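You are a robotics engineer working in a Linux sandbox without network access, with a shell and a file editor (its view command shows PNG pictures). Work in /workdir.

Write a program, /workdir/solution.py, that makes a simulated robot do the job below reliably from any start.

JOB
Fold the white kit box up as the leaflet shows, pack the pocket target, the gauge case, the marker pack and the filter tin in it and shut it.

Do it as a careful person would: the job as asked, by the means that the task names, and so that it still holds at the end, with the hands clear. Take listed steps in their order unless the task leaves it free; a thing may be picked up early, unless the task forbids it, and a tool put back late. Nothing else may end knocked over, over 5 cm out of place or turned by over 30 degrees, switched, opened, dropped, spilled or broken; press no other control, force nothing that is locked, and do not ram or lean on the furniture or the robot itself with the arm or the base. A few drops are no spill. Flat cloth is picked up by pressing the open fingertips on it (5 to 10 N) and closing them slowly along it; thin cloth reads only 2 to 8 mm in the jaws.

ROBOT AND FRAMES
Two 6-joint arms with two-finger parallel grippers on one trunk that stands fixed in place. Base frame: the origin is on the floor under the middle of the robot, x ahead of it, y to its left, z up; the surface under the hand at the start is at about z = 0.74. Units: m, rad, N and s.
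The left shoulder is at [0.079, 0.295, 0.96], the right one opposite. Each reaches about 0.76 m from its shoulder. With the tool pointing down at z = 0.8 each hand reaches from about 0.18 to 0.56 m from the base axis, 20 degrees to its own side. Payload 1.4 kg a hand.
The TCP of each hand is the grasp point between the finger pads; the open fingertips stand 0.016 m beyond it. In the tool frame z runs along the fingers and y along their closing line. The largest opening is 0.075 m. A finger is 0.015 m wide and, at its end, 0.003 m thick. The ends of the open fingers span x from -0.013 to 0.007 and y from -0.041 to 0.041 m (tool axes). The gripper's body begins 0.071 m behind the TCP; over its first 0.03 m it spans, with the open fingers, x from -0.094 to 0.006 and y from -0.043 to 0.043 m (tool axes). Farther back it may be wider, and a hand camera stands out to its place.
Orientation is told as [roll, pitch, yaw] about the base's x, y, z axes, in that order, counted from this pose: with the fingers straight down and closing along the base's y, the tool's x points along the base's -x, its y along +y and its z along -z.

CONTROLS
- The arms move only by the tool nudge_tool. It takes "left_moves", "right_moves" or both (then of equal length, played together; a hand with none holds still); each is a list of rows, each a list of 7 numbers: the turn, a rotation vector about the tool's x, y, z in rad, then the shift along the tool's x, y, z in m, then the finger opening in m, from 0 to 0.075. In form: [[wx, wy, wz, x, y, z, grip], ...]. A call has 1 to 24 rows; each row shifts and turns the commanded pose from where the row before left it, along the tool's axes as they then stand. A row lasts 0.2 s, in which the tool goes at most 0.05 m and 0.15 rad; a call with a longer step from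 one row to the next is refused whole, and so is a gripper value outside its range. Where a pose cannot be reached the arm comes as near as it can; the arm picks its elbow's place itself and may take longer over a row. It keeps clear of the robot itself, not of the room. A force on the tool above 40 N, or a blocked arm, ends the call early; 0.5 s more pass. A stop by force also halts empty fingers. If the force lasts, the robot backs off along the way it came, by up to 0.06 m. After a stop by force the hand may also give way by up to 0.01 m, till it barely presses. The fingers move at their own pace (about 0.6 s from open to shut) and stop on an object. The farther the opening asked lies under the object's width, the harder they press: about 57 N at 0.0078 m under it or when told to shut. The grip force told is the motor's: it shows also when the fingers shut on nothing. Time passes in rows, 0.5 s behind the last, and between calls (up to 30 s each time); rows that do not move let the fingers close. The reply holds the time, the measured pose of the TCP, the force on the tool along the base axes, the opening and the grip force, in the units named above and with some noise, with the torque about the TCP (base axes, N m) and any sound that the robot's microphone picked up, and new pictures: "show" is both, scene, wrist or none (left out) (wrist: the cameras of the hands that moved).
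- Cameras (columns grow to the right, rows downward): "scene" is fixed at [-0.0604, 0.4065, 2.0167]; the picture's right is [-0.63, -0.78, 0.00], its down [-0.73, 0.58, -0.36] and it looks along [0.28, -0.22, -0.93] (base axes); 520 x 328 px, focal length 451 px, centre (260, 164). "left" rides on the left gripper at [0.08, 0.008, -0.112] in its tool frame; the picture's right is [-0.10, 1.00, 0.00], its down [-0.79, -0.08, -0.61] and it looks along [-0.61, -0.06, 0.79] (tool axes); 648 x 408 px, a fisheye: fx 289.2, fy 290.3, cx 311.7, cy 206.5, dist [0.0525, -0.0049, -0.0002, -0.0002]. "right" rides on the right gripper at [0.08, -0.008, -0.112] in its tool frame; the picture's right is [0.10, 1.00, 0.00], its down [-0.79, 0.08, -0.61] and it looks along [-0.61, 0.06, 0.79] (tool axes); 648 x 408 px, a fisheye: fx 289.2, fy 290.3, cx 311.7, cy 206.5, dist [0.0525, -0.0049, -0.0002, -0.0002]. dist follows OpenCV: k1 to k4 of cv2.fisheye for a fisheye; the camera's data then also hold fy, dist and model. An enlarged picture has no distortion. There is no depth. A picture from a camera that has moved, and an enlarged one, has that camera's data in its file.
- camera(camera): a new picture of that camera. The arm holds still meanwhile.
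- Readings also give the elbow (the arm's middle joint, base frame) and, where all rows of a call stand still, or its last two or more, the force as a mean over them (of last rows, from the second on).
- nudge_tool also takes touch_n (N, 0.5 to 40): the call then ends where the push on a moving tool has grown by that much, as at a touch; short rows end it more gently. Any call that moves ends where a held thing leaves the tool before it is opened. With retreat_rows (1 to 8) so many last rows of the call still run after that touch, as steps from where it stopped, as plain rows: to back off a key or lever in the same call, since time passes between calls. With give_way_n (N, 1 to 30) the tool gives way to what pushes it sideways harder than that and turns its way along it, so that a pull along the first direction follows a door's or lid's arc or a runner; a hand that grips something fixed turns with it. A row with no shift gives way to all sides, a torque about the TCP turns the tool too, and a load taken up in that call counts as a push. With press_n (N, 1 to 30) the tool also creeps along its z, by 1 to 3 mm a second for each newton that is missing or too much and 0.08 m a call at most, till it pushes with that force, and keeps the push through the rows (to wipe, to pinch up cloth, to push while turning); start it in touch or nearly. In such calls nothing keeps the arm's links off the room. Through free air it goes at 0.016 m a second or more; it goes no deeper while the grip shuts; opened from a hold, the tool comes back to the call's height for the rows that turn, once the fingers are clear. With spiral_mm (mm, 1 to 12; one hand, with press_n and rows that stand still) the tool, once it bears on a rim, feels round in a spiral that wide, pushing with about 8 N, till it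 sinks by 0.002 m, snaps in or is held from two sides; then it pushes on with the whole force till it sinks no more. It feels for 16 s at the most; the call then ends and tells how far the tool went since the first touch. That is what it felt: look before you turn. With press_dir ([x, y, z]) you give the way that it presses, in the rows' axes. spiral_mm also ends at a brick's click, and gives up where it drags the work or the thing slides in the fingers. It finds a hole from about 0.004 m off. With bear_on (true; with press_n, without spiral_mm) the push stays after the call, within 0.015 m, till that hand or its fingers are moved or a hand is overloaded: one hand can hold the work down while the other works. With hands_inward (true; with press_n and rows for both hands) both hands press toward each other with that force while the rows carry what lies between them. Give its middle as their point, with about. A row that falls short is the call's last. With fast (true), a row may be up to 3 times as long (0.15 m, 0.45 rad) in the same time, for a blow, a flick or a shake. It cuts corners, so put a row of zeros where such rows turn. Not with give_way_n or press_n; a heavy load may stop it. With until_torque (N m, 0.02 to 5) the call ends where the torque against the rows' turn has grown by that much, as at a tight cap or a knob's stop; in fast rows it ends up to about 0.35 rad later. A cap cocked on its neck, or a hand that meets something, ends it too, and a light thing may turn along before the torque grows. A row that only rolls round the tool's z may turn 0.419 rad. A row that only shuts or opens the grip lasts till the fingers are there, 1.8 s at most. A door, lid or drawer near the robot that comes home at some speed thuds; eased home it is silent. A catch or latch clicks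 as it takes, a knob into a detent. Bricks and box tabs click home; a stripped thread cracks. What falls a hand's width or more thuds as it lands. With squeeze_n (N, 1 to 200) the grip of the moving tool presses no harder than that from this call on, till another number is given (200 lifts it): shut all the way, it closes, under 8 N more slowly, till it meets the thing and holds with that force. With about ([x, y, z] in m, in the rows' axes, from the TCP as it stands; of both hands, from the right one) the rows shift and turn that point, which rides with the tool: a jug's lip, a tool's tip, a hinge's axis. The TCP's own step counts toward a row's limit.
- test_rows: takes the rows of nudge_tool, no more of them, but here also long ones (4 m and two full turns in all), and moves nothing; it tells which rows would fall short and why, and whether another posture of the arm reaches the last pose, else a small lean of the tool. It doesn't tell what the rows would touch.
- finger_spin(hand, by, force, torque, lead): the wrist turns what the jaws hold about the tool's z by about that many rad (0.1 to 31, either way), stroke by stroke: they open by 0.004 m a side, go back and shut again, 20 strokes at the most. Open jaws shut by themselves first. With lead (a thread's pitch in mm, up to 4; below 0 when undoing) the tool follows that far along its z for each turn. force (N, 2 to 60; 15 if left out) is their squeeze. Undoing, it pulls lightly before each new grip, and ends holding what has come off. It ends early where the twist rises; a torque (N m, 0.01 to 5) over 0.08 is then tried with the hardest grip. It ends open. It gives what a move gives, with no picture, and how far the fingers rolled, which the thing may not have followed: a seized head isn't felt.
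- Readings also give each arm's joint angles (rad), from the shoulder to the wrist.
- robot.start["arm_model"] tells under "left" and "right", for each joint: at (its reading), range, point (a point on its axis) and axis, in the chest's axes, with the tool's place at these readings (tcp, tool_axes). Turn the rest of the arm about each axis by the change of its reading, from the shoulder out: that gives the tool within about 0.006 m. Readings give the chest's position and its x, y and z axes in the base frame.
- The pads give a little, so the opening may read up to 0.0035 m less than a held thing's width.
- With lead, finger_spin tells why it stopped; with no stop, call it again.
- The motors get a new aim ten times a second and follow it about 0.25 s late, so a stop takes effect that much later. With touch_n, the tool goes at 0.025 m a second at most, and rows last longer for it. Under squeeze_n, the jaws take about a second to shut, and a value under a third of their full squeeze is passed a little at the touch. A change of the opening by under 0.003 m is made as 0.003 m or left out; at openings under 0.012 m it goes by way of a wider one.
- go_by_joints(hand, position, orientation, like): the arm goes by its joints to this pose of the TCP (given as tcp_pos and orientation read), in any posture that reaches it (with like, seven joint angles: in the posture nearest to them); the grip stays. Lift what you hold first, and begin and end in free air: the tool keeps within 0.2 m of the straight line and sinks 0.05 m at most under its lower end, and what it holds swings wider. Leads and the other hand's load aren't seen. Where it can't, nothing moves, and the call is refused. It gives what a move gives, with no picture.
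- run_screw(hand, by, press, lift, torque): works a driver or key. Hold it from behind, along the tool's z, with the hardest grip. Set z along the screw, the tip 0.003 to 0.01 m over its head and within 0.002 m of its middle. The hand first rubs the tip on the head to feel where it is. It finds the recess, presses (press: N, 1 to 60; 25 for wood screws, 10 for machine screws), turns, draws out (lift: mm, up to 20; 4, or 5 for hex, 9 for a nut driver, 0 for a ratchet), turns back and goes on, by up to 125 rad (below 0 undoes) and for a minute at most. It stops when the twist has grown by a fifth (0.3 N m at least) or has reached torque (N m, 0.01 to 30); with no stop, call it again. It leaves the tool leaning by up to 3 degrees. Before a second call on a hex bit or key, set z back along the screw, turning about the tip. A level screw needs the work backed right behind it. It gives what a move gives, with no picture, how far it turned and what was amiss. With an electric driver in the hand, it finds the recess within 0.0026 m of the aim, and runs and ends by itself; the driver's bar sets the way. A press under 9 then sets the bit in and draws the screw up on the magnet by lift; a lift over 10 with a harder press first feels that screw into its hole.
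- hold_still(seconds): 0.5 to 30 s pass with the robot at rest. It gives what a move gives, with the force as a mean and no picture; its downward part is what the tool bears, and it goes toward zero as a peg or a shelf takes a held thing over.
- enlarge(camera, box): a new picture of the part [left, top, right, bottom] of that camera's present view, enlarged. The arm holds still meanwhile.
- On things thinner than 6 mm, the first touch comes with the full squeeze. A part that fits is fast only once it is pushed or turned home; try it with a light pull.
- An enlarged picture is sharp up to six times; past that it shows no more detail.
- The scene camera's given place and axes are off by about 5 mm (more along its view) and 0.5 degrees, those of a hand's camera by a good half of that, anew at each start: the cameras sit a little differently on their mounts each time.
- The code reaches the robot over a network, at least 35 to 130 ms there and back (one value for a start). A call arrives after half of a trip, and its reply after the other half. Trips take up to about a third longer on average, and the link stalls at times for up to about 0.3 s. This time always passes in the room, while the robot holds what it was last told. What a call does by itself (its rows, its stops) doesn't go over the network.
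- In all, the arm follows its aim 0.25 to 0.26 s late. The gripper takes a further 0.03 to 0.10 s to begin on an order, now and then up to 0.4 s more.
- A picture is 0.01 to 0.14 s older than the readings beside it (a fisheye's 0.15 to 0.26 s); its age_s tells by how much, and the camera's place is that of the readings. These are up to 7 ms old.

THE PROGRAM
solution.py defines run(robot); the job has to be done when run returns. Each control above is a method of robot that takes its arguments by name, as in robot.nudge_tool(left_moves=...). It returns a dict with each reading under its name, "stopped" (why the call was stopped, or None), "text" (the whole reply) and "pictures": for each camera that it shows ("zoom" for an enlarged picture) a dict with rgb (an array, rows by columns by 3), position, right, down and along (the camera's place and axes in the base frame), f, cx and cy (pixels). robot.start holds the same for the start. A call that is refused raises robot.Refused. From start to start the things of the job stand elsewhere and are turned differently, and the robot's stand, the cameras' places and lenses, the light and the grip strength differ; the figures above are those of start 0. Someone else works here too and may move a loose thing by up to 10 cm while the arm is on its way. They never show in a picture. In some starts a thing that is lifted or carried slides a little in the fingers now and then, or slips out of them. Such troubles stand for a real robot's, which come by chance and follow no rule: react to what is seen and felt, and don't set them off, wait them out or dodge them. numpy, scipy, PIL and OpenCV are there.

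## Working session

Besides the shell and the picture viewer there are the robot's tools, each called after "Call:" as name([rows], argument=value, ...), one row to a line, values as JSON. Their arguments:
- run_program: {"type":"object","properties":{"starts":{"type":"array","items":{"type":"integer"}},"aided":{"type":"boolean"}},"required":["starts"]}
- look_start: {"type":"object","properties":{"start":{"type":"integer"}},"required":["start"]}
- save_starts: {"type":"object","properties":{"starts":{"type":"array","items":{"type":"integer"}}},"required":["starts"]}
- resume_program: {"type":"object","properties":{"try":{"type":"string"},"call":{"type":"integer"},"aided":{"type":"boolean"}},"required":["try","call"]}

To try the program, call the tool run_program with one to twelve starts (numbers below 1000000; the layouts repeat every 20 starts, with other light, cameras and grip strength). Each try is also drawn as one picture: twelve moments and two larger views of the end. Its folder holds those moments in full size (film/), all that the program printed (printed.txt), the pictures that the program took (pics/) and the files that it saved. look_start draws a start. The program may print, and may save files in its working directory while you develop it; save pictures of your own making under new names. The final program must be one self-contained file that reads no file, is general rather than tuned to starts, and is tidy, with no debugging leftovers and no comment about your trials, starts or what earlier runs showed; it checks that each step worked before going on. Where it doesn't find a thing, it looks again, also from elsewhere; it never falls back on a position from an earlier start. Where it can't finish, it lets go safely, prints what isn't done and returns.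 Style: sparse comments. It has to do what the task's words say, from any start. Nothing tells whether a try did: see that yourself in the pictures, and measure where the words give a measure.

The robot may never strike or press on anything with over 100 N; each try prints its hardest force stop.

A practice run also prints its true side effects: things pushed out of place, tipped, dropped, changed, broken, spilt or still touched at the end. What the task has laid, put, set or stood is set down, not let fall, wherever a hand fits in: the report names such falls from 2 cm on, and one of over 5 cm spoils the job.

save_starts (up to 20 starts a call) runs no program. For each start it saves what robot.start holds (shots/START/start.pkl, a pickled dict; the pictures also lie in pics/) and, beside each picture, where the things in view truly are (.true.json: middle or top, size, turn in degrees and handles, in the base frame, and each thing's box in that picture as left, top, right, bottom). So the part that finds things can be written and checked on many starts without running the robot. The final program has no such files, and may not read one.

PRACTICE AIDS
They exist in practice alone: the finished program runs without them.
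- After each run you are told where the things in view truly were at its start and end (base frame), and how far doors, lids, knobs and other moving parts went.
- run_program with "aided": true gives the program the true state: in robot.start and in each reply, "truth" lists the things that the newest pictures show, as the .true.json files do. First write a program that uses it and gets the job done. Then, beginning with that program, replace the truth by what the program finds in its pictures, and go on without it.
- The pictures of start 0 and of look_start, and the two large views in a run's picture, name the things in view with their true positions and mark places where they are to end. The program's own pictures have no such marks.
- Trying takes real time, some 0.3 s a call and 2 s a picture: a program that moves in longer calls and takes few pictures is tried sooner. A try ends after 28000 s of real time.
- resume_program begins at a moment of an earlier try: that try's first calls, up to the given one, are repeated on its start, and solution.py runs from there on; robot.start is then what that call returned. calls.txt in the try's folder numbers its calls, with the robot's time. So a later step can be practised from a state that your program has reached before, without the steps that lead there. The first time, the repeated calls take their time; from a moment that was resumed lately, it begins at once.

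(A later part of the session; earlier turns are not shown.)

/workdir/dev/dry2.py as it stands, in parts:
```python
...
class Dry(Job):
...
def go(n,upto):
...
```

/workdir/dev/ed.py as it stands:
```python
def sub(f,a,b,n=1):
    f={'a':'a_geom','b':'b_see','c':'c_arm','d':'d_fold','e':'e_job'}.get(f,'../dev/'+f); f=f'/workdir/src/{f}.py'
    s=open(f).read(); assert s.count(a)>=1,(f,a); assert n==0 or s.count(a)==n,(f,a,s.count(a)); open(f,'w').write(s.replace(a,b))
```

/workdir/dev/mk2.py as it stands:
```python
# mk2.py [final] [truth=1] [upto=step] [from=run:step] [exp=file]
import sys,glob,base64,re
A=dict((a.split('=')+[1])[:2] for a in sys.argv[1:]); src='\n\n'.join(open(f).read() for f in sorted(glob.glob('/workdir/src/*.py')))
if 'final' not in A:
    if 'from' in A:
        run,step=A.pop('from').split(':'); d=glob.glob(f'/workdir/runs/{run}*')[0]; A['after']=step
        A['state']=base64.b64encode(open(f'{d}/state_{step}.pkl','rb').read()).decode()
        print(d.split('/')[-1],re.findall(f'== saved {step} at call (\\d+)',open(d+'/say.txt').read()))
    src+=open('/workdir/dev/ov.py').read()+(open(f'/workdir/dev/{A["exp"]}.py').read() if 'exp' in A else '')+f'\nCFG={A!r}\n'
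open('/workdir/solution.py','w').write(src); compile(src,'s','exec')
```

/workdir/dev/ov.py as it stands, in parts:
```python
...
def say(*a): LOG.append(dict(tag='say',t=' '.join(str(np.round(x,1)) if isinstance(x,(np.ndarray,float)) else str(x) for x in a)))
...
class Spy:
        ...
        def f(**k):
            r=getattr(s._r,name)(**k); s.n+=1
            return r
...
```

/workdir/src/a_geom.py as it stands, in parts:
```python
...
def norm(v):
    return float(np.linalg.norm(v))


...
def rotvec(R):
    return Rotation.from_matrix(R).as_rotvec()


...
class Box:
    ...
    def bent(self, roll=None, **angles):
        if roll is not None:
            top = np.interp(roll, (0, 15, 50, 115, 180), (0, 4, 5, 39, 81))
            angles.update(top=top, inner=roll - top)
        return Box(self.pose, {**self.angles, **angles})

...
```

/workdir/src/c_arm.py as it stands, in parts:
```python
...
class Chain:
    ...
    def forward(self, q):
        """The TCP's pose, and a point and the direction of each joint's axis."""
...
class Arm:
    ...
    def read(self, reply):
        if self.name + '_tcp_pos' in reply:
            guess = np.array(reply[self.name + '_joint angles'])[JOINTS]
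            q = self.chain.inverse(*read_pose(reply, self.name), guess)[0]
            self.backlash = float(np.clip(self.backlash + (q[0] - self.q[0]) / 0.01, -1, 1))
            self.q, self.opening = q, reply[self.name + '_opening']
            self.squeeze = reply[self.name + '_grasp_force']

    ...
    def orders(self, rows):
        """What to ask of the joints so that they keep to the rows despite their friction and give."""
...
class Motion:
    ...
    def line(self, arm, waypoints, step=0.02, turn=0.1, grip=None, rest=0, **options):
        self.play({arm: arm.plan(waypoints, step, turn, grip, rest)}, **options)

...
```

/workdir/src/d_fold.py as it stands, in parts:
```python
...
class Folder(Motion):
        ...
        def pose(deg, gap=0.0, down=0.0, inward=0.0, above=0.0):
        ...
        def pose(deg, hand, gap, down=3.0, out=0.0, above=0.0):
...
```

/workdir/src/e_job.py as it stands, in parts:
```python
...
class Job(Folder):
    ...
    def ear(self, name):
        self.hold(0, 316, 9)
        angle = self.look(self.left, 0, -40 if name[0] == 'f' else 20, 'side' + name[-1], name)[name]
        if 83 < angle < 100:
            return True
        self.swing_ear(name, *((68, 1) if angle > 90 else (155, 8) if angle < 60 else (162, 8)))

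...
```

Call:
run_program(starts=[22,37], aided=true)

```text
start 22: the program ran to its end; ended at 1191 s after 485 calls; force stops 0; side effects: none; picture: runs/103_start22/film.png
truly, at the start (base frame, m): white kit box middle [0.518, 0.29, 0.741], turned -166.0 degrees; pocket target middle [0.443, -0.134, 0.752], turned -90.0 degrees; white kit box inside top [0.518, 0.288, 0.743], turned -166.0 degrees; gauge case middle [0.443, -0.21, 0.754], turned -90.0 degrees; marker pack middle [0.547, -0.134, 0.753], turned -90.0 degrees; filter tin middle [0.547, -0.21, 0.753], turned -90.0 degrees; white kit box right back ear middle [0.432, 0.155, 0.741], turned to 0.0 degrees (shut 90.0, open 0.0); white kit box right side middle [0.406, 0.262, 0.741], turned to 0.0 degrees (shut 90.0, open 0.0); white kit box right lid wing middle [0.468, 0.052, 0.741], turned to 0.0 degrees (shut 90.0, open 0.0); white kit box right front ear middle [0.379, 0.371, 0.741], turned to -0.0 degrees (shut 90.0, open 0.0); white kit box back wall middle [0.544, 0.182, 0.741], turned to -0.0 degrees (shut 90.0, open 0.0); white kit box lid middle [0.57, 0.08, 0.741], turned to 0.0 degrees (shut 90.0, open 0.0); white kit box front wall middle [0.491, 0.397, 0.741], turned to -0.0 degrees (shut 90.0, open 0.0); white kit box wall top middle [0.485, 0.424, 0.741], turned to -0.0 degrees (shut 90.0, open 0.0); kit goods tray middle [0.495, -0.172, 0.746], turned -90.0 degrees; white kit box lid flap middle [0.594, -0.018, 0.741], turned to 0.0 degrees (shut 90.0, open 0.0)
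truly, at the end (base frame, m): white kit box middle [0.397, 0.073, 0.741], turned -1.0 degrees; pocket target middle [0.362, 0.109, 0.751], turned -91.0 degrees; white kit box inside top [0.397, 0.075, 0.743], turned -1.0 degrees; kit goods tray middle [0.495, -0.172, 0.746], turned -90.0 degrees; white kit box wall top middle [0.396, -0.011, 0.79], turned to 87.5 degrees (shut 90.0, open 0.0); white kit box front wall middle [0.396, -0.014, 0.766], turned to 89.4 degrees (shut 90.0, open 0.0); white kit box inner wall middle [0.396, -0.007, 0.766], turned to 91.6 degrees (shut 90.0, open 0.0); white kit box lid flap middle [0.396, -0.002, 0.763], turned to 85.0 degrees (shut 90.0, open 0.0); white kit box left side middle [0.305, 0.074, 0.766], turned to 89.6 degrees (shut 90.0, open 0.0); white kit box left lid wing middle [0.311, 0.079, 0.768], turned to 94.1 degrees (shut 90.0, open 0.0); white kit box lid middle [0.397, 0.08, 0.786], turned to 94.7 degrees (shut 90.0, open 0.0); white kit box right lid wing middle [0.482, 0.076, 0.768], turned to 94.3 degrees (shut 90.0, open 0.0); white kit box right side middle [0.488, 0.072, 0.766], turned to 90.1 degrees (shut 90.0, open 0.0); white kit box left back ear middle [0.333, 0.157, 0.766], turned to 89.8 degrees (shut 90.0, open 0.0)
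truly, parts that move: white kit box right back ear turns from 90 (shut) to 0 (open) degrees: 0 at the start, -54.2 to 154.8 on the way, 89.6 at the end; white kit box right side turns from 90 (shut) to 0 (open) degrees: 0 at the start, 0 to 156.5 on the way, 90.1 at the end; white kit box right lid wing turns from 90 (shut) to 0 (open) degrees: 0 at the start, 0 to 169.9 on the way, 94.3 at the end; white kit box right front ear turns from 90 (shut) to 0 (open) degrees: -0 at the start, -53.8 to 155 on the way, 89.6 at the end; white kit box back wall turns from 90 (shut) to 0 (open) degrees: -0 at the start, -1.3 to 90.5 on the way, 90.5 at the end; white kit box lid turns from 90 (shut) to 0 (open) degrees: 0 at the start, -0.5 to 94.8 on the way, 94.7 at the end; white kit box front wall turns from 90 (shut) to 0 (open) degrees: -0 at the start, -0.1 to 90.6 on the way, 89.4 at the end; white kit box wall top turns from 90 (shut) to 0 (open) degrees: -0 at the start, -0 to 90.8 on the way, 87.5 at the end

start 37: the program ran to its end; ended at 1190 s after 488 calls; force stops 0; side effects: none; picture: runs/103_start37/film.png
truly, at the start (base frame, m): white kit box middle [0.394, 0.13, 0.741], turned -162.0 degrees; pocket target middle [0.343, -0.284, 0.752], turned -90.0 degrees; white kit box inside top [0.394, 0.128, 0.743], turned -162.0 degrees; gauge case middle [0.343, -0.36, 0.754], turned -90.0 degrees; marker pack middle [0.447, -0.284, 0.753], turned -90.0 degrees; filter tin middle [0.447, -0.36, 0.753], turned -90.0 degrees; white kit box right back ear middle [0.319, -0.011, 0.741], turned to 0.0 degrees (shut 90.0, open 0.0); white kit box right side middle [0.284, 0.094, 0.741], turned to 0.0 degrees (shut 90.0, open 0.0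); white kit box back wall middle [0.428, 0.025, 0.741], turned to -0.0 degrees (shut 90.0, open 0.0); white kit box right lid wing middle [0.362, -0.112, 0.741], turned to 0.0 degrees (shut 90.0, open 0.0); white kit box right front ear middle [0.249, 0.2, 0.741], turned to -0.0 degrees (shut 90.0, open 0.0); white kit box lid middle [0.461, -0.076, 0.741], turned to 0.0 degrees (shut 90.0, open 0.0); kit goods tray middle [0.395, -0.322, 0.746], turned -90.0 degrees; white kit box front wall middle [0.359, 0.235, 0.741], turned to -0.0 degrees (shut 90.0, open 0.0); white kit box wall top middle [0.351, 0.261, 0.741], turned to -0.0 degrees (shut 90.0, open 0.0); white kit box left back ear middle [0.538, 0.061, 0.741], turned to 0.0 degrees (shut 90.0, open 0.0)
truly, at the end (base frame, m): white kit box middle [0.397, 0.066, 0.741], turned 0.0 degrees; pocket target middle [0.357, 0.1, 0.751], turned -90.0 degrees; white kit box inside top [0.397, 0.068, 0.743], turned 0.0 degrees; kit goods tray middle [0.395, -0.322, 0.746], turned -90.0 degrees; white kit box wall top middle [0.397, -0.017, 0.79], turned to 79.2 degrees (shut 90.0, open 0.0); white kit box front wall middle [0.397, -0.02, 0.766], turned to 89.5 degrees (shut 90.0, open 0.0); white kit box inner wall middle [0.397, -0.013, 0.767], turned to 99.8 degrees (shut 90.0, open 0.0); white kit box lid flap middle [0.397, -0.009, 0.763], turned to 85.0 degrees (shut 90.0, open 0.0); white kit box left side middle [0.305, 0.066, 0.766], turned to 89.6 degrees (shut 90.0, open 0.0); white kit box left lid wing middle [0.309, 0.071, 0.767], turned to 89.9 degrees (shut 90.0, open 0.0); white kit box lid middle [0.397, 0.073, 0.786], turned to 94.8 degrees (shut 90.0, open 0.0); white kit box right side middle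 [0.488, 0.066, 0.766], turned to 90.5 degrees (shut 90.0, open 0.0); white kit box right lid wing middle [0.482, 0.071, 0.768], turned to 95.2 degrees (shut 90.0, open 0.0); white kit box left back ear middle [0.332, 0.15, 0.766], turned to 89.7 degrees (shut 90.0, open 0.0); white kit box back wall middle [0.397, 0.154, 0.766], turned to 87.5 degrees (shut 90.0, open 0.0)
truly, parts that move: white kit box right back ear turns from 90 (shut) to 0 (open) degrees: 0 at the start, -77.6 to 155.1 on the way, 89.6 at the end; white kit box right side turns from 90 (shut) to 0 (open) degrees: 0 at the start, 0 to 162.6 on the way, 90.5 at the end; white kit box back wall turns from 90 (shut) to 0 (open) degrees: -0 at the start, -1.1 to 90.5 on the way, 87.5 at the end; white kit box right lid wing turns from 90 (shut) to 0 (open) degrees: 0 at the start, 0 to 172 on the way, 95.2 at the end; white kit box right front ear turns from 90 (shut) to 0 (open) degrees: -0 at the start, -77.3 to 154.9 on the way, 89.6 at the end; white kit box lid turns from 90 (shut) to 0 (open) degrees: 0 at the start, -0.7 to 94.8 on the way, 94.8 at the end; white kit box front wall turns from 90 (shut) to 0 (open) degrees: -0 at the start, -0.1 to 90.7 on the way, 89.5 at the end; white kit box wall top turns from 90 (shut) to 0 (open) degrees: -0 at the start, -0 to 81.2 on the way, 79.2 at the end
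```

```bash
cd /workdir/dev; cat > br.py <<'E'
# brief: one compact line per step for the last N runs
import sys,glob,re,time
print(time.strftime('%T'))
D=sorted(glob.glob('/workdir/runs/*'),key=lambda d:int(d.split('/')[-1][:3]))
D=[d for d in D if d.split('/')[-1].startswith(tuple(sys.argv[1].split(',')))]
for d in D:
    print('##',d.split('/')[-1]); line=''
    try: T=open(d+'/say.txt').read().split('\n')
    except Exception: print('no log'); continue
    last=None
    for t in T:
        m=re.match(r'  (\d+) \w+\.(lever|take|flatten|crush|carry|swing_ear|raise_front|roll_in|seat_tabs|overfold|lift_lid|lower_lid|bring_near)\b',t)
        if m and m[2]!=last: line+=' '+m[2][:4]; last=m[2]
        if t.startswith('  ') and 'click' in t: line+=' CLICK@'+t.split()[0]
        if t.startswith('  ') and re.search('thud|crack',t): line+=' THUD@'+t.split()[0]
        if t.startswith('look'):
            last=None; m=re.match(r'look (\d+) \S+ \[(.*?)\] (.*?) ?[\d.]+s(?: ERR \[(.*?)\] ?(.*))?',t)
            if not m: line+=' {'+t+'}'; continue
            A=' '.join(a for a in m[3].split() if not re.match(r'[fb]ear.=-|top|front=8',a)); bad=''
            if m[4]:
                e=[abs(float(x)) for x in m[4].split()]; bad=('['+m[4]+']' if max(e[:2])>3 or e[2]>1.5 else '')+' '.join(a for a in m[5].split() if abs(int(re.search(r'[+-]\d+',a)[0]))>5)
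            if A or bad: line+=f' {m[1]}:{A}'+(f'<<{bad}>>' if bad else '')+';'
        elif t.startswith('spy'):
            m=re.search(r'ERR \[(.*?)\] (\S+)',t)
            if 'None' in t: line+=f' {t[4:]};'
            elif m and (max(abs(float(x)) for x in m[1].split())>5 or abs(float(m[2]))>6 and 'filter' not in t): line+=f' {t[4:14]}{m[0]};'
        elif t.startswith('=='): print(f'  {t.split()[2]}@{t.split()[5]}',line); line=''
        elif t.startswith('edge'): line+=t
        elif t.startswith('END ok'): print('  END ok',' '.join(a for a in t.split()[2:] if not 87<=int(a.split('=')[1])<=92))
        elif t and not t.startswith('  '): line+='\n     '+re.sub(r'\(the readings.*?\)|; the commanded pose is now the measured one','',t)[:230]+'\n    '
    if line.strip(): print('  ',line)
E
python3 br.py 103
```

```text
08:23:04
## 103_start22
  survey@24 edge 305.0 boff [ 5.8 -2.9 -0.6]
  sides@130  leve 39:sideR=14; take carr flat 56:sideR=72; crus 68:sideR=93; carr leve 92:sideL=12; take flat
     FAULT 99 sides stopped in row 6 (left hand): the arm was blocked (hand on something outside) ['side', 'flatten', 'line', 'play']
     105:sideL=76; crus 118:sideL=93; carr
  ears@192  swin 149:fearL=88; swin 163:fearR=89; swin 179:bearR=89; swin 192:bearL=90;
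  front_wall@262  leve 207:inner=11<<fearL+11>>; take 217:inner=25<<fearL+11>>; take rais 233:front=45 inner=42 sideL=87; roll seat CLICK@253 258:front=90 inner=99 sideL=90<<top-8 inner+9>>;
  turn_round@279  265:<<top-8 inner+9>>; carr 279:<<top-8 inner+9>>;
  lid_creases@372  282:<<top-8 inner+9>>; leve 294:wingR=10<<top-8 inner+9>>; leve 306:wingR=19<<top-8 inner+9>>; take flat 321:wingR=96<<top-8 inner+9>>; leve 333:wingL=20<<top-8 inner+9>>; take flat 346:wingL=97<<top-8 inner+9>>; leve 358:flap=20<<top-8 inner+9>>; take over 372:flap=68<<top-8 inner+9>>;
  back_wall@397  375:<<top-8 inner+9>>; lift 397:lid=-3<<top-8 inner+9 flap+19>>;
  pack@445  438 filterERR [-6 3 -1] 0; 445 filterERR [3 6 0] 0;
  shut@485  448:<<top-8 inner+9 flap+18>>; lowe 483:back=87 lid=98<<top-6 inner+7 flap-19>>;
  END ok wingR=94 lid=95 flap=85 wingL=94
## 103_start37
  survey@24 edge 185.0 boff [-14.7   4.2   0.4]
  sides@97  leve 39:sideL=19; take carr flat 58:sideL=87; leve 70:sideR=20; take flat 84:sideR=82; crus 97:sideR=95;
  ears@159  swin 116:fearL=88; swin 130:sideR=91 fearR=89; swin 146:bearR=89; swin 159:bearL=89;
  front_wall@223  leve 174:inner=11<<fearL+15>>; take rais 190:front=44 inner=43 sideL=83; roll seat CLICK@214 219:inner=100 sideL=89<<sideL+7>>;
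  turn_round@240  carr
  lid_creases@357  leve 255:wingR=10; leve 267:wingR=17; take 279:wingR=14; leve 291:wingR=18; take flat 306:wingR=97; leve 318:wingL=21; take flat 331:wingL=93; leve 343:flap=21; take over 357:flap=68;
  back_wall@397  carr lift 397:back=41<<flap+18>>;
  pack@446  421 gauge  None ;
  shut@488  449:<<flap+17>>; lowe 486:back=88 lid=96<<[2 5 -0]flap-18>>;
  END ok wingR=95 lid=95 top=79 flap=85 inner=100
```

```bash
cd /workdir/runs; r(){ awk "(\$1+0>=$2 && \$1+0<=$3)" $1/say.txt | grep -vE "view.swing|swing   $" | sed -E 's/R\[[^]]*\] e\[[^]]*\] F\[[^]]*\] w\[[^]]*\] o[0-9.\/]*//' | cut -c1-170; echo; }; r 103_start22 243 256;  r 103_start37 206 217; r 103_start22 94 100; r 103_start22 209 216; r 103_start37 268 277; r 103_start37 52 55
```

```text
  243 front.roll_in L[54 -87 24] e[-1 -8 -3] F[-0 -4 -7] w[-2 0 -0] o41.6/1 top=15  
  244 front.roll_in L[54 -76 18] e[-1 7 -8] F[0 -1 -4] w[1 0 -0] o30.4/0 top=13  
  246 front.roll_in L[55 -79 17] e[-0 4 -8] F[0 -1 -2] w[1 0 0] o21.7/1    
  247 front.roll_in L[55 -82 17] e[-0 1 -7] F[0 -0 -2] w[0 0 0] o15.0/11  inner=128 top=40  
  248 front.roll_in L[55 -84 17] e[-0 -1 -6] F[-0 1 -2] w[-0 0 0] o8.4/41  inner=123 top=57  
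  249 front.seat_tabs L[57 -84 18] e[-1 -0 1] F[0 -0 0] w[-0 0 0] o8.0/46    
  250 front.seat_tabs L[58 -84 18] e[0 -0 1] F[8 -0 -14] w[-1 -1 0] o8.4/47  top=58  
  251 front.seat_tabs L[61 -84 17] e[3 -0 -0] F[11 -0 -19] w[-1 -1 0] o8.4/46  inner=121  
  252 front.seat_tabs L[63 -83 14] e[5 0 -3] F[13 -0 -22] w[-0 -2 0] o8.4/48    
  253 front.seat_tabs L[63 -84 11] e[5 -0 -6] F[13 -0 -21] w[-0 -2 0] o13.3/0  inner=90 top=91 click, click 
  254 front.seat_tabs L[58 -86 77] e[0 -3 -3] F[-0 1 1] w[-1 -0 0] o39.5/0  top=89  

  206 front.seat_tabs L[52 -86 16] e[-6 -3 -1] F[1 0 1] w[-0 2 -0] o8.4/44  BOX[413 312 179]t1 inner=122 top=57  
  207 front.seat_tabs L[54 -88 14] e[-4 -5 -3] F[8 0 -14] w[-1 0 -1] o8.4/44    
  208 front.seat_tabs L[57 -88 12] e[-1 -5 -5] F[11 0 -19] w[-1 -0 -1] o8.4/44  inner=121 top=59  
  209 front.seat_tabs L[58 -89 11] e[0 -5 -6] F[14 0 -23] w[-2 -1 -1] o8.4/45    
  210 front.seat_tabs L[58 -88 9] e[0 -5 -8] F[14 0 -22] w[-1 -1 -0] o13.4/0  inner=107 top=70  
  211 front.seat_tabs L[54 -89 13] e[-4 -5 -4] F[5 1 -9] w[-1 -0 -2] o8.7/37  inner=110  
  212 front.seat_tabs L[55 -88 14] e[-3 -5 -3] F[5 1 -9] w[-1 -0 -1] o10.1/5    
  213 front.seat_tabs L[58 -89 9] e[-0 -5 -8] F[12 0 -20] w[-1 -1 -1] o10.1/4  inner=104 top=76  
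  214 front.seat_tabs L[60 -89 6] e[2 -6 -11] F[14 0 -22] w[-2 -1 -1] o9.8/2  inner=99 top=81 click, click 
  215 front.seat_tabs L[58 -83 79] e[-0 0 -1] F[0 0 1] w[-1 0 -0] o40.3/0    

  94 take.swing L[-124 -7 52] e[2 3 -3] F[-0 -0 -1] w[0 -1 -0] o52.8/0   
  95 pinch.take L[-117 -7 5] e[3 3 -2] F[-0 -0 0] w[-0 -0 -0] o52.8/0   
  96 pinch.take L[-122 -7 8] e[0 3 3] F[-0 -1 -5] w[0 -0 0] o24.5/9 BOX[392 323 -179] sideL=19  
  97 pinch.take L[-90 -7 41] e[1 3 6] F[-2 -1 -6] w[0 -0 0] o2.1/59 sideL=88  
  98 side.flatten L[-58 -8 26] e[4 2 -2] F[-3 -2 -15] w[1 0 -0] o1.8/59 sideL=138 fearL=-4 bearL=-4  
  99 side.flatten L[-76 -8 35] e[0 -0 0] F[0 0 0] w[0 0 0] o8.4/1 BOX[388 323 -179] sideL=110 fearL=-0 bearL=-0  !! stopped in row 6 (left hand): the arm was blocked (han
  100 recover.set_grip L[-70 -8 30] e[6 -1 -5] F[-0 0 2] w[0 -2 0] o28.7/1 BOX[386 323 -179] sideL=105  

  209 take.swing L[17 -192 54] e[2 2 -2] F[-1 -1 3] w[0 -0 -0] o36.7/0   
  210 pinch.take L[16 -174 12] e[1 -0 -0] F[0 0 -1] w[0 -0 0] o36.7/0   
  211 pinch.take L[14 -176 11] e[-1 -2 3] F[0 1 -5] w[-0 0 0] o13.3/14 inner=17  
  212 pinch.take L[13 -154 38] e[-2 -15 2] F[-0 1 -2] w[-3 1 1] o5.9/14 inner=56 top=14  
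  213 take.let_go L[14 -150 36] e[-1 -11 0] F[-0 2 1] w[-2 0 0] o50.0/1 inner=32 top=6 front=3  
  214 take.let_go L[17 -144 84] e[2 -5 -2] F[-0 1 0] w[-2 -1 0] o49.7/0 inner=26 top=3 front=0  

  269 take.swing L[120 229 53] e[-1 -1 -3] F[-0 -0 2] w[0 0 -0] o43.1/0   
  270 pinch.take L[108 229 6] e[-3 -1 -3] F[0 -0 1] w[0 0 -0] o43.1/0   
  272 pinch.take L[117 226 13] e[5 -4 7] F[0 1 -4] w[-1 -1 0] o15.4/0   
  273 pinch.take L[88 230 21] e[1 0 -6] F[-0 -0 1] w[-1 -1 0] o0.0/41 BOX[378 66 2] wingR=14  
  274 take.let_go L[87 231 24] e[0 1 -3] F[-1 -0 2] w[0 -1 0] o50.1/0   
  275 take.let_go L[86 231 76] e[-1 1 -1] F[-0 -0 1] w[0 -0 0] o50.1/0   

  52 flatten.wait sideL=146 fearL=-23 bearL=-23  
  53 side.flatten L[-88 -8 35] e[0 2 -2] F[1 0 1] w[0 0 -0] o33.6/0 BOX[394 311 -179] sideL=87 fearL=-8 bearL=-9  
  54 side.flatten L[-88 -7 77] e[0 3 -0] F[1 0 2] w[0 0 -0] o33.6/0   
```

```bash
cd /workdir/dev; cat > t30.py <<'E'
from dry2 import *
import dry2
M={}
op=Dry.play
def play(s,plans,**k):
    w='.'.join(f.name for f in traceback.extract_stack()[:-1] if f.name in('lever','take','flatten','crush','carry','swing_ear','raise_front','roll_in','seat_tabs','overfold','lift_lid','lower_lid','tuck_flap','press'))
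    for a in plans:
        o=[]
        for asked,q,*_ in a.orders(plans[a]):
            (p,R),(P,Q)=a.chain.forward(asked)[:2],a.chain.forward(q)[:2]; o.append((norm(p-P)*1e3,norm(rotvec(R@Q.T)),np.abs(asked-q).max()))
        o=np.array(o)
        if o[:,0].max()>45 or o[:,1].max()>.15: print(w,len(o),o.max(0).round(2),'end',o[-1].round(2))
    op(s,plans,**k)
Dry.play=play
go(13,sys.argv[1])
E
./py t30.py shut | uniq
```

```text
13 lever.lever 9 [109.93   0.24   0.16] end [109.93   0.24   0.16]
lever.lever 5 [91.85  0.21  0.12] end [91.85  0.21  0.12]
lever.lever 6 [92.49  0.28  0.15] end [92.41  0.28  0.15]
lever.lever 3 [92.41  0.28  0.15] end [92.41  0.28  0.15]
lever.lever 4 [78.08  0.25  0.14] end [18.87  0.06  0.03]
flatten.flatten 8 [87.56  0.29  0.19] end [87.56  0.29  0.19]
flatten.flatten 6 [93.97  0.32  0.23] end [93.97  0.32  0.23]
flatten.flatten 9 [102.     0.34   0.21] end [100.67   0.33   0.15]
flatten.flatten 8 [85.03  0.28  0.12] end [5.45 0.02 0.02]
crush.crush 12 [47.7   0.01  0.15] end [47.7   0.01  0.15]
crush.crush 11 [55.38  0.01  0.17] end [55.38  0.01  0.17]
crush.crush 11 [55.19  0.01  0.17] end [55.19  0.01  0.17]
crush.crush 11 [55.    0.01  0.17] end [55.    0.01  0.17]
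lever.lever 6 [96.43  0.35  0.38] end [96.43  0.35  0.38]
lever.lever 3 [88.35  0.32  0.34] end [57.63  0.2   0.22]
lever.lever 4 [44.65  0.18  0.18] end [8.64 0.05 0.04]
flatten.flatten 7 [55.41  0.19  0.2 ] end [55.41  0.19  0.2 ]
flatten.flatten 6 [61.06  0.25  0.24] end [57.81  0.23  0.24]
flatten.flatten 7 [56.06  0.22  0.24] end [39.55  0.15  0.2 ]
crush.crush 11 [49.95  0.01  0.17] end [49.95  0.01  0.17]
crush.crush 11 [50.05  0.01  0.17] end [50.05  0.01  0.17]
crush.crush 11 [50.15  0.01  0.17] end [50.15  0.01  0.17]
press 9 [56.56  0.16  0.06] end [56.56  0.16  0.06]
lever.lever 9 [66.21  0.09  0.13] end [66.21  0.09  0.13]
lever.lever 5 [54.37  0.07  0.11] end [54.37  0.07  0.11]
lever.lever 6 [87.69  0.26  0.24] end [87.69  0.26  0.24]
lever.lever 3 [75.78  0.22  0.2 ] end [51.57  0.14  0.13]
seat_tabs.seat_tabs 4 [57.25  0.16  0.14] end [57.25  0.16  0.14]
seat_tabs.seat_tabs 3 [67.85  0.19  0.16] end [67.85  0.19  0.16]
seat_tabs.seat_tabs 7 [58.53  0.17  0.14] end [20.93  0.07  0.06]
seat_tabs.seat_tabs 6 [61.49  0.17  0.15] end [61.49  0.17  0.15]
seat_tabs.seat_tabs 3 [72.07  0.2   0.17] end [72.07  0.2   0.17]
seat_tabs.seat_tabs 7 [61.92  0.17  0.15] end [20.93  0.07  0.06]
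seat_tabs.seat_tabs 6 [61.49  0.17  0.15] end [61.49  0.17  0.15]
seat_tabs.seat_tabs 3 [72.07  0.2   0.17] end [72.07  0.2   0.17]
seat_tabs.seat_tabs 7 [61.92  0.17  0.15] end [20.93  0.07  0.06]
seat_tabs.seat_tabs 6 [61.49  0.17  0.15] end [61.49  0.17  0.15]
seat_tabs.seat_tabs 3 [72.07  0.2   0.17] end [72.07  0.2   0.17]
seat_tabs.seat_tabs 16 [62.4   0.18  0.15] end [5.99 0.02 0.01]
lever.lever 9 [107.72   0.27   0.16] end [107.72   0.27   0.16]
lever.lever 5 [92.09  0.24  0.12] end [92.09  0.24  0.12]
lever.lever 6 [93.79  0.29  0.17] end [93.79  0.29  0.17]
lever.lever 3 [93.79  0.29  0.17] end [93.79  0.29  0.17]
lever.lever 4 [77.39  0.25  0.15] end [17.53  0.06  0.03]
flatten.flatten 7 [87.45  0.29  0.18] end [87.45  0.29  0.18]
flatten.flatten 6 [85.98  0.3   0.22] end [74.07  0.25  0.18]
flatten.flatten 9 [74.47  0.25  0.16] end [56.43  0.18  0.08]
flatten.flatten 5 [48.72  0.16  0.07] end [5.87 0.02 0.02]
lever.lever 6 [95.99  0.34  0.38] end [95.99  0.34  0.38]
lever.lever 3 [85.17  0.3   0.33] end [55.63  0.19  0.21]
lever.lever 4 [42.61  0.17  0.18] end [8.31 0.04 0.04]
flatten.flatten 7 [56.03  0.19  0.2 ] end [56.03  0.19  0.2 ]
flatten.flatten 6 [60.08  0.24  0.24] end [46.66  0.18  0.19]
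flatten.flatten 7 [40.83  0.16  0.17] end [20.98  0.08  0.11]
lever.lever 9 [62.26  0.07  0.13] end [62.26  0.07  0.13]
lever.lever 5 [50.64  0.05  0.13] end [50.64  0.05  0.13]
lever.lever 6 [80.65  0.22  0.21] end [80.65  0.22  0.21]
lever.lever 3 [69.87  0.19  0.18] end [47.95  0.12  0.11]
press 9 [81.98  0.22  0.09] end [81.98  0.22  0.09]
 2 [64.62  0.17  0.07] end [47.07  0.12  0.06]
lower_lid.press 9 [71.99  0.21  0.1 ] end [71.99  0.21  0.1 ]
tuck_flap.tuck_flap 4 [46.93  0.14  0.06] end [46.93  0.14  0.06]
ok 472 132; 
```

```bash
cd /workdir/dev; python3 - <<'E'
from ed import sub
sub('d','''        self.line(arm, [pose(22, 0, 0.014), pose(10, 0, 0.03), pose(0, 0, 0.04), pose(0, 0, 0.04, 80)],
                  grip=0.014, loose=True)''','''        self.line(arm, [pose(22, 30, 0.014)] * 3 + [pose(22, 0, 0.014), pose(10, 0, 0.03), pose(0, 0, 0.04),
                                                    pose(0, 0, 0.04, 80)], grip=0.014, loose=True)''')
sub('d',"self.box = box.bent(back=45)","self.box = box.bent(back=45, flap=50)")
E
sed -i 's/if abs(int(re.search(r.\[+-\]\\d+.,a)\[0\]))>5)/if abs(int(re.search(r"[+-]\\d+",a)[0]))>5 and not re.match("top|inner[+-].$|flap",a))/' br.py; python3 br.py 103 | head -8 | cut -c1-150;  python3 mk2.py strict=10
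```

```text
08:25:20
## 103_start22
  survey@24 edge 305.0 boff [ 5.8 -2.9 -0.6]
  sides@130  leve 39:sideR=14; take carr flat 56:sideR=72; crus 68:sideR=93; carr leve 92:sideL=12; take flat
     FAULT 99 sides stopped in row 6 (left hand): the arm was blocked (hand on something outside) ['side', 'flatten', 'line', 'play']
     105:sideL=76; crus 118:sideL=93; carr
  ears@192  swin 149:fearL=88; swin 163:fearR=89; swin 179:bearR=89; swin 192:bearL=90;
  front_wall@262  leve 207:inner=11<<fearL+11>>; take 217:inner=25<<fearL+11>>; take rais 233:front=45 inner=42 sideL=87; roll seat CLICK@253 258:fron
```

Call:
run_program(starts=[45,50,52,66], aided=true)

```text
start 45: the program ran to its end; ended at 1048 s after 412 calls; force stops 1, the hardest at 40 N; side effects: none; picture: runs/104_start45/film.png
truly, at the start (base frame, m): white kit box middle [0.514, 0.272, 0.741], turned 165.0 degrees; pocket target middle [0.393, -0.134, 0.752], turned -90.0 degrees; white kit box inside top [0.513, 0.27, 0.743], turned 165.0 degrees; gauge case middle [0.393, -0.21, 0.754], turned -90.0 degrees; marker pack middle [0.497, -0.134, 0.753], turned -90.0 degrees; filter tin middle [0.497, -0.21, 0.753], turned -90.0 degrees; white kit box right back ear middle [0.373, 0.196, 0.741], turned to 0.0 degrees (shut 90.0, open 0.0); white kit box right lid wing middle [0.354, 0.088, 0.741], turned to 0.0 degrees (shut 90.0, open 0.0); white kit box right side middle [0.402, 0.302, 0.741], turned to 0.0 degrees (shut 90.0, open 0.0); white kit box back wall middle [0.484, 0.165, 0.741], turned to -0.0 degrees (shut 90.0, open 0.0); white kit box lid middle [0.457, 0.063, 0.741], turned to 0.0 degrees (shut 90.0, open 0.0); white kit box lid flap middle [0.43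, -0.034, 0.741], turned to 0.0 degrees (shut 90.0, open 0.0); white kit box right front ear middle [0.431, 0.411, 0.741], turned to -0.0 degrees (shut 90.0, open 0.0); white kit box left lid wing middle [0.558, 0.033, 0.741], turned to 0.0 degrees (shut 90.0, open 0.0); white kit box left back ear middle [0.596, 0.136, 0.741], turned to 0.0 degrees (shut 90.0, open 0.0); kit goods tray middle [0.445, -0.172, 0.746], turned -90.0 degrees
truly, at the end (base frame, m): white kit box middle [0.39, 0.075, 0.742], turned 1.0 degrees; pocket target middle [0.393, -0.134, 0.752], turned -90.0 degrees; white kit box inside top [0.39, 0.077, 0.743], turned 1.0 degrees; gauge case middle [0.393, -0.21, 0.754], turned -90.0 degrees; marker pack middle [0.497, -0.134, 0.753], turned -90.0 degrees; filter tin middle [0.497, -0.21, 0.753], turned -90.0 degrees; white kit box right side middle [0.481, 0.076, 0.766], turned to 90.1 degrees (shut 90.0, open 0.0); white kit box right back ear middle [0.453, 0.16, 0.765], turned to 88.2 degrees (shut 90.0, open 0.0); white kit box back wall middle [0.388, 0.186, 0.741], turned to -0.0 degrees (shut 90.0, open 0.0); white kit box wall top middle [0.39, -0.009, 0.79], turned to 82.6 degrees (shut 90.0, open 0.0); white kit box inner wall middle [0.39, -0.005, 0.767], turned to 96.4 degrees (shut 90.0, open 0.0); white kit box left back ear middle [0.324, 0.159, 0.766], turned to 87.9 degrees (shut 90.0, open 0.0); white kit box front wall middle [0.39, -0.012, 0.766], turned to 89.4 degrees (shut 90.0, open 0.0); white kit box right lid wing middle [0.476, 0.295, 0.76], turned to 83.6 degrees (shut 90.0, open 0.0); white kit box left side middle [0.298, 0.074, 0.766], turned to 88.8 degrees (shut 90.0, open 0.0); white kit box lid middle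 [0.387, 0.291, 0.741], turned to 0.0 degrees (shut 90.0, open 0.0)
truly, parts that move: white kit box right back ear turns from 90 (shut) to 0 (open) degrees: 0 at the start, -15.9 to 155.1 on the way, 88.2 at the end; white kit box right lid wing turns from 90 (shut) to 0 (open) degrees: 0 at the start, 0 to 156.2 on the way, 83.6 at the end; white kit box right side turns from 90 (shut) to 0 (open) degrees: 0 at the start, 0 to 143.4 on the way, 90.1 at the end; white kit box back wall turns from 90 (shut) to 0 (open) degrees: -0 at the start, -0.8 to 0.7 on the way, -0 at the end; white kit box lid turns from 90 (shut) to 0 (open) degrees: 0 at the start, -0.2 to 0.2 on the way, 0 at the end; white kit box lid flap turns from 90 (shut) to 0 (open) degrees: 0 at the start, -0.1 to 0.9 on the way, 0.8 at the end; white kit box right front ear turns from 90 (shut) to 0 (open) degrees: -0 at the start, -15.3 to 155 on the way, 89.6 at the end; white kit box left lid wing turns from 90 (shut) to 0 (open) degrees: 0 at the start, 0 to 0.4 on the way, 0.4 at the end
Not done: a wing does not stand

start 50: the program ran to its end; ended at 1194 s after 461 calls; force stops 2, the hardest at 40 N; side effects: none; picture: runs/104_start50/film.png
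truly, at the start (base frame, m): white kit box middle [0.439, 0.117, 0.741], turned 170.0 degrees; pocket target middle [0.393, -0.284, 0.752], turned -90.0 degrees; white kit box inside top [0.439, 0.115, 0.743], turned 170.0 degrees; gauge case middle [0.393, -0.36, 0.754], turned -90.0 degrees; marker pack middle [0.497, -0.284, 0.753], turned -90.0 degrees; filter tin middle [0.497, -0.36, 0.753], turned -90.0 degrees; white kit box right back ear middle [0.306, 0.029, 0.741], turned to 0.0 degrees (shut 90.0, open 0.0); white kit box right side middle [0.325, 0.137, 0.741], turned to 0.0 degrees (shut 90.0, open 0.0); white kit box right lid wing middle [0.296, -0.08, 0.741], turned to 0.0 degrees (shut 90.0, open 0.0); white kit box back wall middle [0.419, 0.008, 0.741], turned to -0.0 degrees (shut 90.0, open 0.0); white kit box lid middle [0.401, -0.096, 0.741], turned to 0.0 degrees (shut 90.0, open 0.0); white kit box right front ear middle [0.346, 0.248, 0.741], turned to -0.0 degrees (shut 90.0, open 0.0); white kit box front wall middle [0.459, 0.226, 0.741], turned to -0.0 degrees (shut 90.0, open 0.0); white kit box left back ear middle [0.533, -0.012, 0.741], turned to 0.0 degrees (shut 90.0, open 0.0); white kit box lid flap middle [0.383, -0.196, 0.741], turned to 0.0 degrees (shut 90.0, open 0.0); white kit box wall top middle [0.464, 0.253, 0.741], turned to -0.0 degrees (shut 90.0, open 0.0)
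truly, at the end (base frame, m): white kit box middle [0.343, 0.072, 0.741], turned 5.0 degrees; pocket target middle [0.393, -0.284, 0.752], turned -90.0 degrees; white kit box inside top [0.342, 0.074, 0.743], turned 5.0 degrees; gauge case middle [0.393, -0.36, 0.754], turned -90.0 degrees; marker pack middle [0.497, -0.284, 0.753], turned -90.0 degrees; filter tin middle [0.497, -0.36, 0.753], turned -90.0 degrees; white kit box right lid wing middle [0.414, 0.298, 0.76], turned to 81.8 degrees (shut 90.0, open 0.0); white kit box lid middle [0.325, 0.288, 0.741], turned to -0.0 degrees (shut 90.0, open 0.0); white kit box right back ear middle [0.4, 0.161, 0.765], turned to 88.0 degrees (shut 90.0, open 0.0); white kit box lid flap middle [0.317, 0.389, 0.742], turned to 0.6 degrees (shut 90.0, open 0.0); white kit box back wall middle [0.334, 0.183, 0.741], turned to -0.0 degrees (shut 90.0, open 0.0); white kit box left back ear middle [0.272, 0.151, 0.765], turned to 87.8 degrees (shut 90.0, open 0.0); white kit box left lid wing middle [0.22, 0.283, 0.742], turned to 0.4 degrees (shut 90.0, open 0.0); white kit box right side middle [0.434, 0.08, 0.766], turned to 90.3 degrees (shut 90.0, open 0.0); kit goods tray middle [0.445, -0.322, 0.746], turned -90.0 degrees; white kit box wall top middle [0.349, -0.011, 0.79], turned to 83.7 degrees (shut 90.0, open 0.0)
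truly, parts that move: white kit box right back ear turns from 90 (shut) to 0 (open) degrees: 0 at the start, -43.5 to 155.1 on the way, 88 at the end; white kit box right side turns from 90 (shut) to 0 (open) degrees: 0 at the start, 0 to 153.2 on the way, 90.3 at the end; white kit box right lid wing turns from 90 (shut) to 0 (open) degrees: 0 at the start, 0 to 148.5 on the way, 81.8 at the end; white kit box back wall turns from 90 (shut) to 0 (open) degrees: -0 at the start, -0.9 to 0.7 on the way, -0 at the end; white kit box lid turns from 90 (shut) to 0 (open) degrees: 0 at the start, -0.2 to 0.2 on the way, -0 at the end; white kit box right front ear turns from 90 (shut) to 0 (open) degrees: -0 at the start, -43.2 to 155.1 on the way, 89.6 at the end; white kit box front wall turns from 90 (shut) to 0 (open) degrees: -0 at the start, -0.2 to 90.6 on the way, 89.4 at the end; white kit box left back ear turns from 90 (shut) to 0 (open) degrees: 0 at the start, -77.3 to 155.1 on the way, 87.8 at the end
Not done: a wing does not stand

start 52: the program ran to its end; ended at 1097 s after 464 calls; force stops 0; side effects: none; picture: runs/104_start52/film.png
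truly, at the start (base frame, m): white kit box middle [0.35, 0.171, 0.741], turned 173.0 degrees; pocket target middle [0.293, -0.234, 0.752], turned -90.0 degrees; white kit box inside top [0.35, 0.169, 0.743], turned 173.0 degrees; gauge case middle [0.293, -0.31, 0.754], turned -90.0 degrees; marker pack middle [0.397, -0.234, 0.753], turned -90.0 degrees; filter tin middle [0.397, -0.31, 0.753], turned -90.0 degrees; kit goods tray middle [0.345, -0.272, 0.746], turned -90.0 degrees; white kit box back wall middle [0.337, 0.061, 0.741], turned to -0.0 degrees (shut 90.0, open 0.0); white kit box right back ear middle [0.222, 0.075, 0.741], turned to 0.0 degrees (shut 90.0, open 0.0); white kit box lid middle [0.325, -0.044, 0.741], turned to 0.0 degrees (shut 90.0, open 0.0); white kit box lid flap middle [0.313, -0.144, 0.741], turned to 0.0 degrees (shut 90.0, open 0.0); white kit box left back ear middle [0.452, 0.048, 0.741], turned to 0.0 degrees (shut 90.0, open 0.0); white kit box right side middle [0.235, 0.184, 0.741], turned to 0.0 degrees (shut 90.0, open 0.0); white kit box right lid wing middle [0.219, -0.035, 0.741], turned to 0.0 degrees (shut 90.0, open 0.0); white kit box left side middle [0.465, 0.157, 0.741], turned to 0.0 degrees (shut 90.0, open 0.0); white kit box left lid wing middle [0.429, -0.06, 0.741], turned to 0.0 degrees (shut 90.0, open 0.0)
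truly, at the end (base frame, m): white kit box middle [0.383, 0.08, 0.741], turned 2.0 degrees; pocket target middle [0.293, -0.234, 0.752], turned -90.0 degrees; white kit box inside top [0.383, 0.081, 0.743], turned 2.0 degrees; gauge case middle [0.293, -0.31, 0.754], turned -90.0 degrees; marker pack middle [0.397, -0.234, 0.753], turned -90.0 degrees; filter tin middle [0.397, -0.31, 0.753], turned -90.0 degrees; kit goods tray middle [0.345, -0.272, 0.746], turned -90.0 degrees; white kit box lid flap middle [0.374, 0.33, 0.895], turned to 49.4 degrees (shut 90.0, open 0.0); white kit box wall top middle [0.386, -0.004, 0.79], turned to 85.3 degrees (shut 90.0, open 0.0); white kit box front wall middle [0.386, -0.007, 0.766], turned to 89.4 degrees (shut 90.0, open 0.0); white kit box inner wall middle [0.386, 0.0, 0.766], turned to 93.9 degrees (shut 90.0, open 0.0); white kit box left lid wing middle [0.291, 0.254, 0.84], turned to 94.7 degrees (shut 90.0, open 0.0); white kit box left side middle [0.292, 0.076, 0.766], turned to 90.2 degrees (shut 90.0, open 0.0); white kit box lid middle [0.376, 0.266, 0.824], turned to -0.1 degrees (shut 90.0, open 0.0); white kit box right lid wing middle [0.461, 0.26, 0.84], turned to 96.2 degrees (shut 90.0, open 0.0); white kit box right side middle [0.474, 0.083, 0.766], turned to 90.6 degrees (shut 90.0, open 0.0)
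truly, parts that move: white kit box back wall turns from 90 (shut) to 0 (open) degrees: -0 at the start, -0.5 to 88.7 on the way, 39.4 at the end; white kit box right back ear turns from 90 (shut) to 0 (open) degrees: 0 at the start, -78.8 to 155.1 on the way, 89.6 at the end; white kit box lid turns from 90 (shut) to 0 (open) degrees: 0 at the start, -1 to 7.5 on the way, -0.1 at the end; white kit box lid flap turns from 90 (shut) to 0 (open) degrees: 0 at the start, -0.1 to 127.9 on the way, 49.4 at the end; white kit box left back ear turns from 90 (shut) to 0 (open) degrees: 0 at the start, -78.8 to 154.4 on the way, 89.6 at the end; white kit box right side turns from 90 (shut) to 0 (open) degrees: 0 at the start, 0 to 163 on the way, 90.6 at the end; white kit box right lid wing turns from 90 (shut) to 0 (open) degrees: 0 at the start, 0 to 170.4 on the way, 96.2 at the end; white kit box left side turns from 90 (shut) to 0 (open) degrees: 0 at the start, 0 to 163.1 on the way, 90.2 at the end
Not done: the pocket target is not in the box

start 66: the program ran to its end; ended at 1211 s after 488 calls; force stops 2, the hardest at 40 N; side effects: none; picture: runs/104_start66/film.png
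truly, at the start (base frame, m): white kit box middle [0.522, 0.226, 0.741], turned 141.0 degrees; pocket target middle [0.443, -0.184, 0.752], turned -90.0 degrees; white kit box inside top [0.521, 0.225, 0.743], turned 141.0 degrees; gauge case middle [0.443, -0.26, 0.754], turned -90.0 degrees; marker pack middle [0.547, -0.184, 0.753], turned -90.0 degrees; filter tin middle [0.547, -0.26, 0.753], turned -90.0 degrees; white kit box right lid wing middle [0.301, 0.123, 0.741], turned to 0.0 degrees (shut 90.0, open 0.0); white kit box lid middle [0.385, 0.059, 0.741], turned to -0.0 degrees (shut 90.0, open 0.0); white kit box lid flap middle [0.321, -0.019, 0.741], turned to 0.0 degrees (shut 90.0, open 0.0); white kit box right back ear middle [0.363, 0.214, 0.741], turned to 0.0 degrees (shut 90.0, open 0.0); white kit box back wall middle [0.452, 0.141, 0.741], turned to -0.0 degrees (shut 90.0, open 0.0); kit goods tray middle [0.495, -0.222, 0.746], turned -90.0 degrees; white kit box left lid wing middle [0.465, -0.01, 0.741], turned to 0.0 degrees (shut 90.0, open 0.0); white kit box left back ear middle [0.542, 0.068, 0.741], turned to 0.0 degrees (shut 90.0, open 0.0); white kit box right side middle [0.432, 0.3, 0.741], turned to 0.0 degrees (shut 90.0, open 0.0); white kit box left side middle [0.612, 0.153, 0.741], turned to 0.0 degrees (shut 90.0, open 0.0)
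truly, at the end (base frame, m): white kit box middle [0.405, 0.067, 0.741], turned -1.0 degrees; pocket target middle [0.365, 0.101, 0.751], turned -92.0 degrees; white kit box inside top [0.405, 0.068, 0.743], turned -1.0 degrees; kit goods tray middle [0.495, -0.222, 0.746], turned -90.0 degrees; white kit box wall top middle [0.402, -0.017, 0.79], turned to 80.0 degrees (shut 90.0, open 0.0); white kit box front wall middle [0.402, -0.02, 0.766], turned to 89.5 degrees (shut 90.0, open 0.0); white kit box inner wall middle [0.403, -0.013, 0.767], turned to 99.0 degrees (shut 90.0, open 0.0); white kit box lid flap middle [0.403, -0.008, 0.763], turned to 85.0 degrees (shut 90.0, open 0.0); white kit box left side middle [0.313, 0.069, 0.766], turned to 90.3 degrees (shut 90.0, open 0.0); white kit box left lid wing middle [0.318, 0.074, 0.768], turned to 91.2 degrees (shut 90.0, open 0.0); white kit box lid middle [0.405, 0.074, 0.786], turned to 94.7 degrees (shut 90.0, open 0.0); white kit box right lid wing middle [0.49, 0.069, 0.768], turned to 95.4 degrees (shut 90.0, open 0.0); white kit box right side middle [0.496, 0.064, 0.766], turned to 89.8 degrees (shut 90.0, open 0.0); white kit box left back ear middle [0.342, 0.152, 0.765], turned to 89.4 degrees (shut 90.0, open 0.0)
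truly, parts that move: white kit box right lid wing turns from 90 (shut) to 0 (open) degrees: 0 at the start, 0 to 170.4 on the way, 95.4 at the end; white kit box lid turns from 90 (shut) to 0 (open) degrees: -0 at the start, -0.6 to 94.8 on the way, 94.7 at the end; white kit box lid flap turns from 90 (shut) to 0 (open) degrees: 0 at the start, -0.1 to 128.1 on the way, 85 at the end; white kit box right back ear turns from 90 (shut) to 0 (open) degrees: 0 at the start, -12.6 to 154.8 on the way, 89.6 at the end; white kit box back wall turns from 90 (shut) to 0 (open) degrees: -0 at the start, -0.8 to 90.5 on the way, 90.5 at the end; white kit box left lid wing turns from 90 (shut) to 0 (open) degrees: 0 at the start, 0 to 167.6 on the way, 91.2 at the end; white kit box left back ear turns from 90 (shut) to 0 (open) degrees: 0 at the start, -78.8 to 154.7 on the way, 89.4 at the end; white kit box right side turns from 90 (shut) to 0 (open) degrees: 0 at the start, 0 to 142 on the way, 89.8 at the end
```

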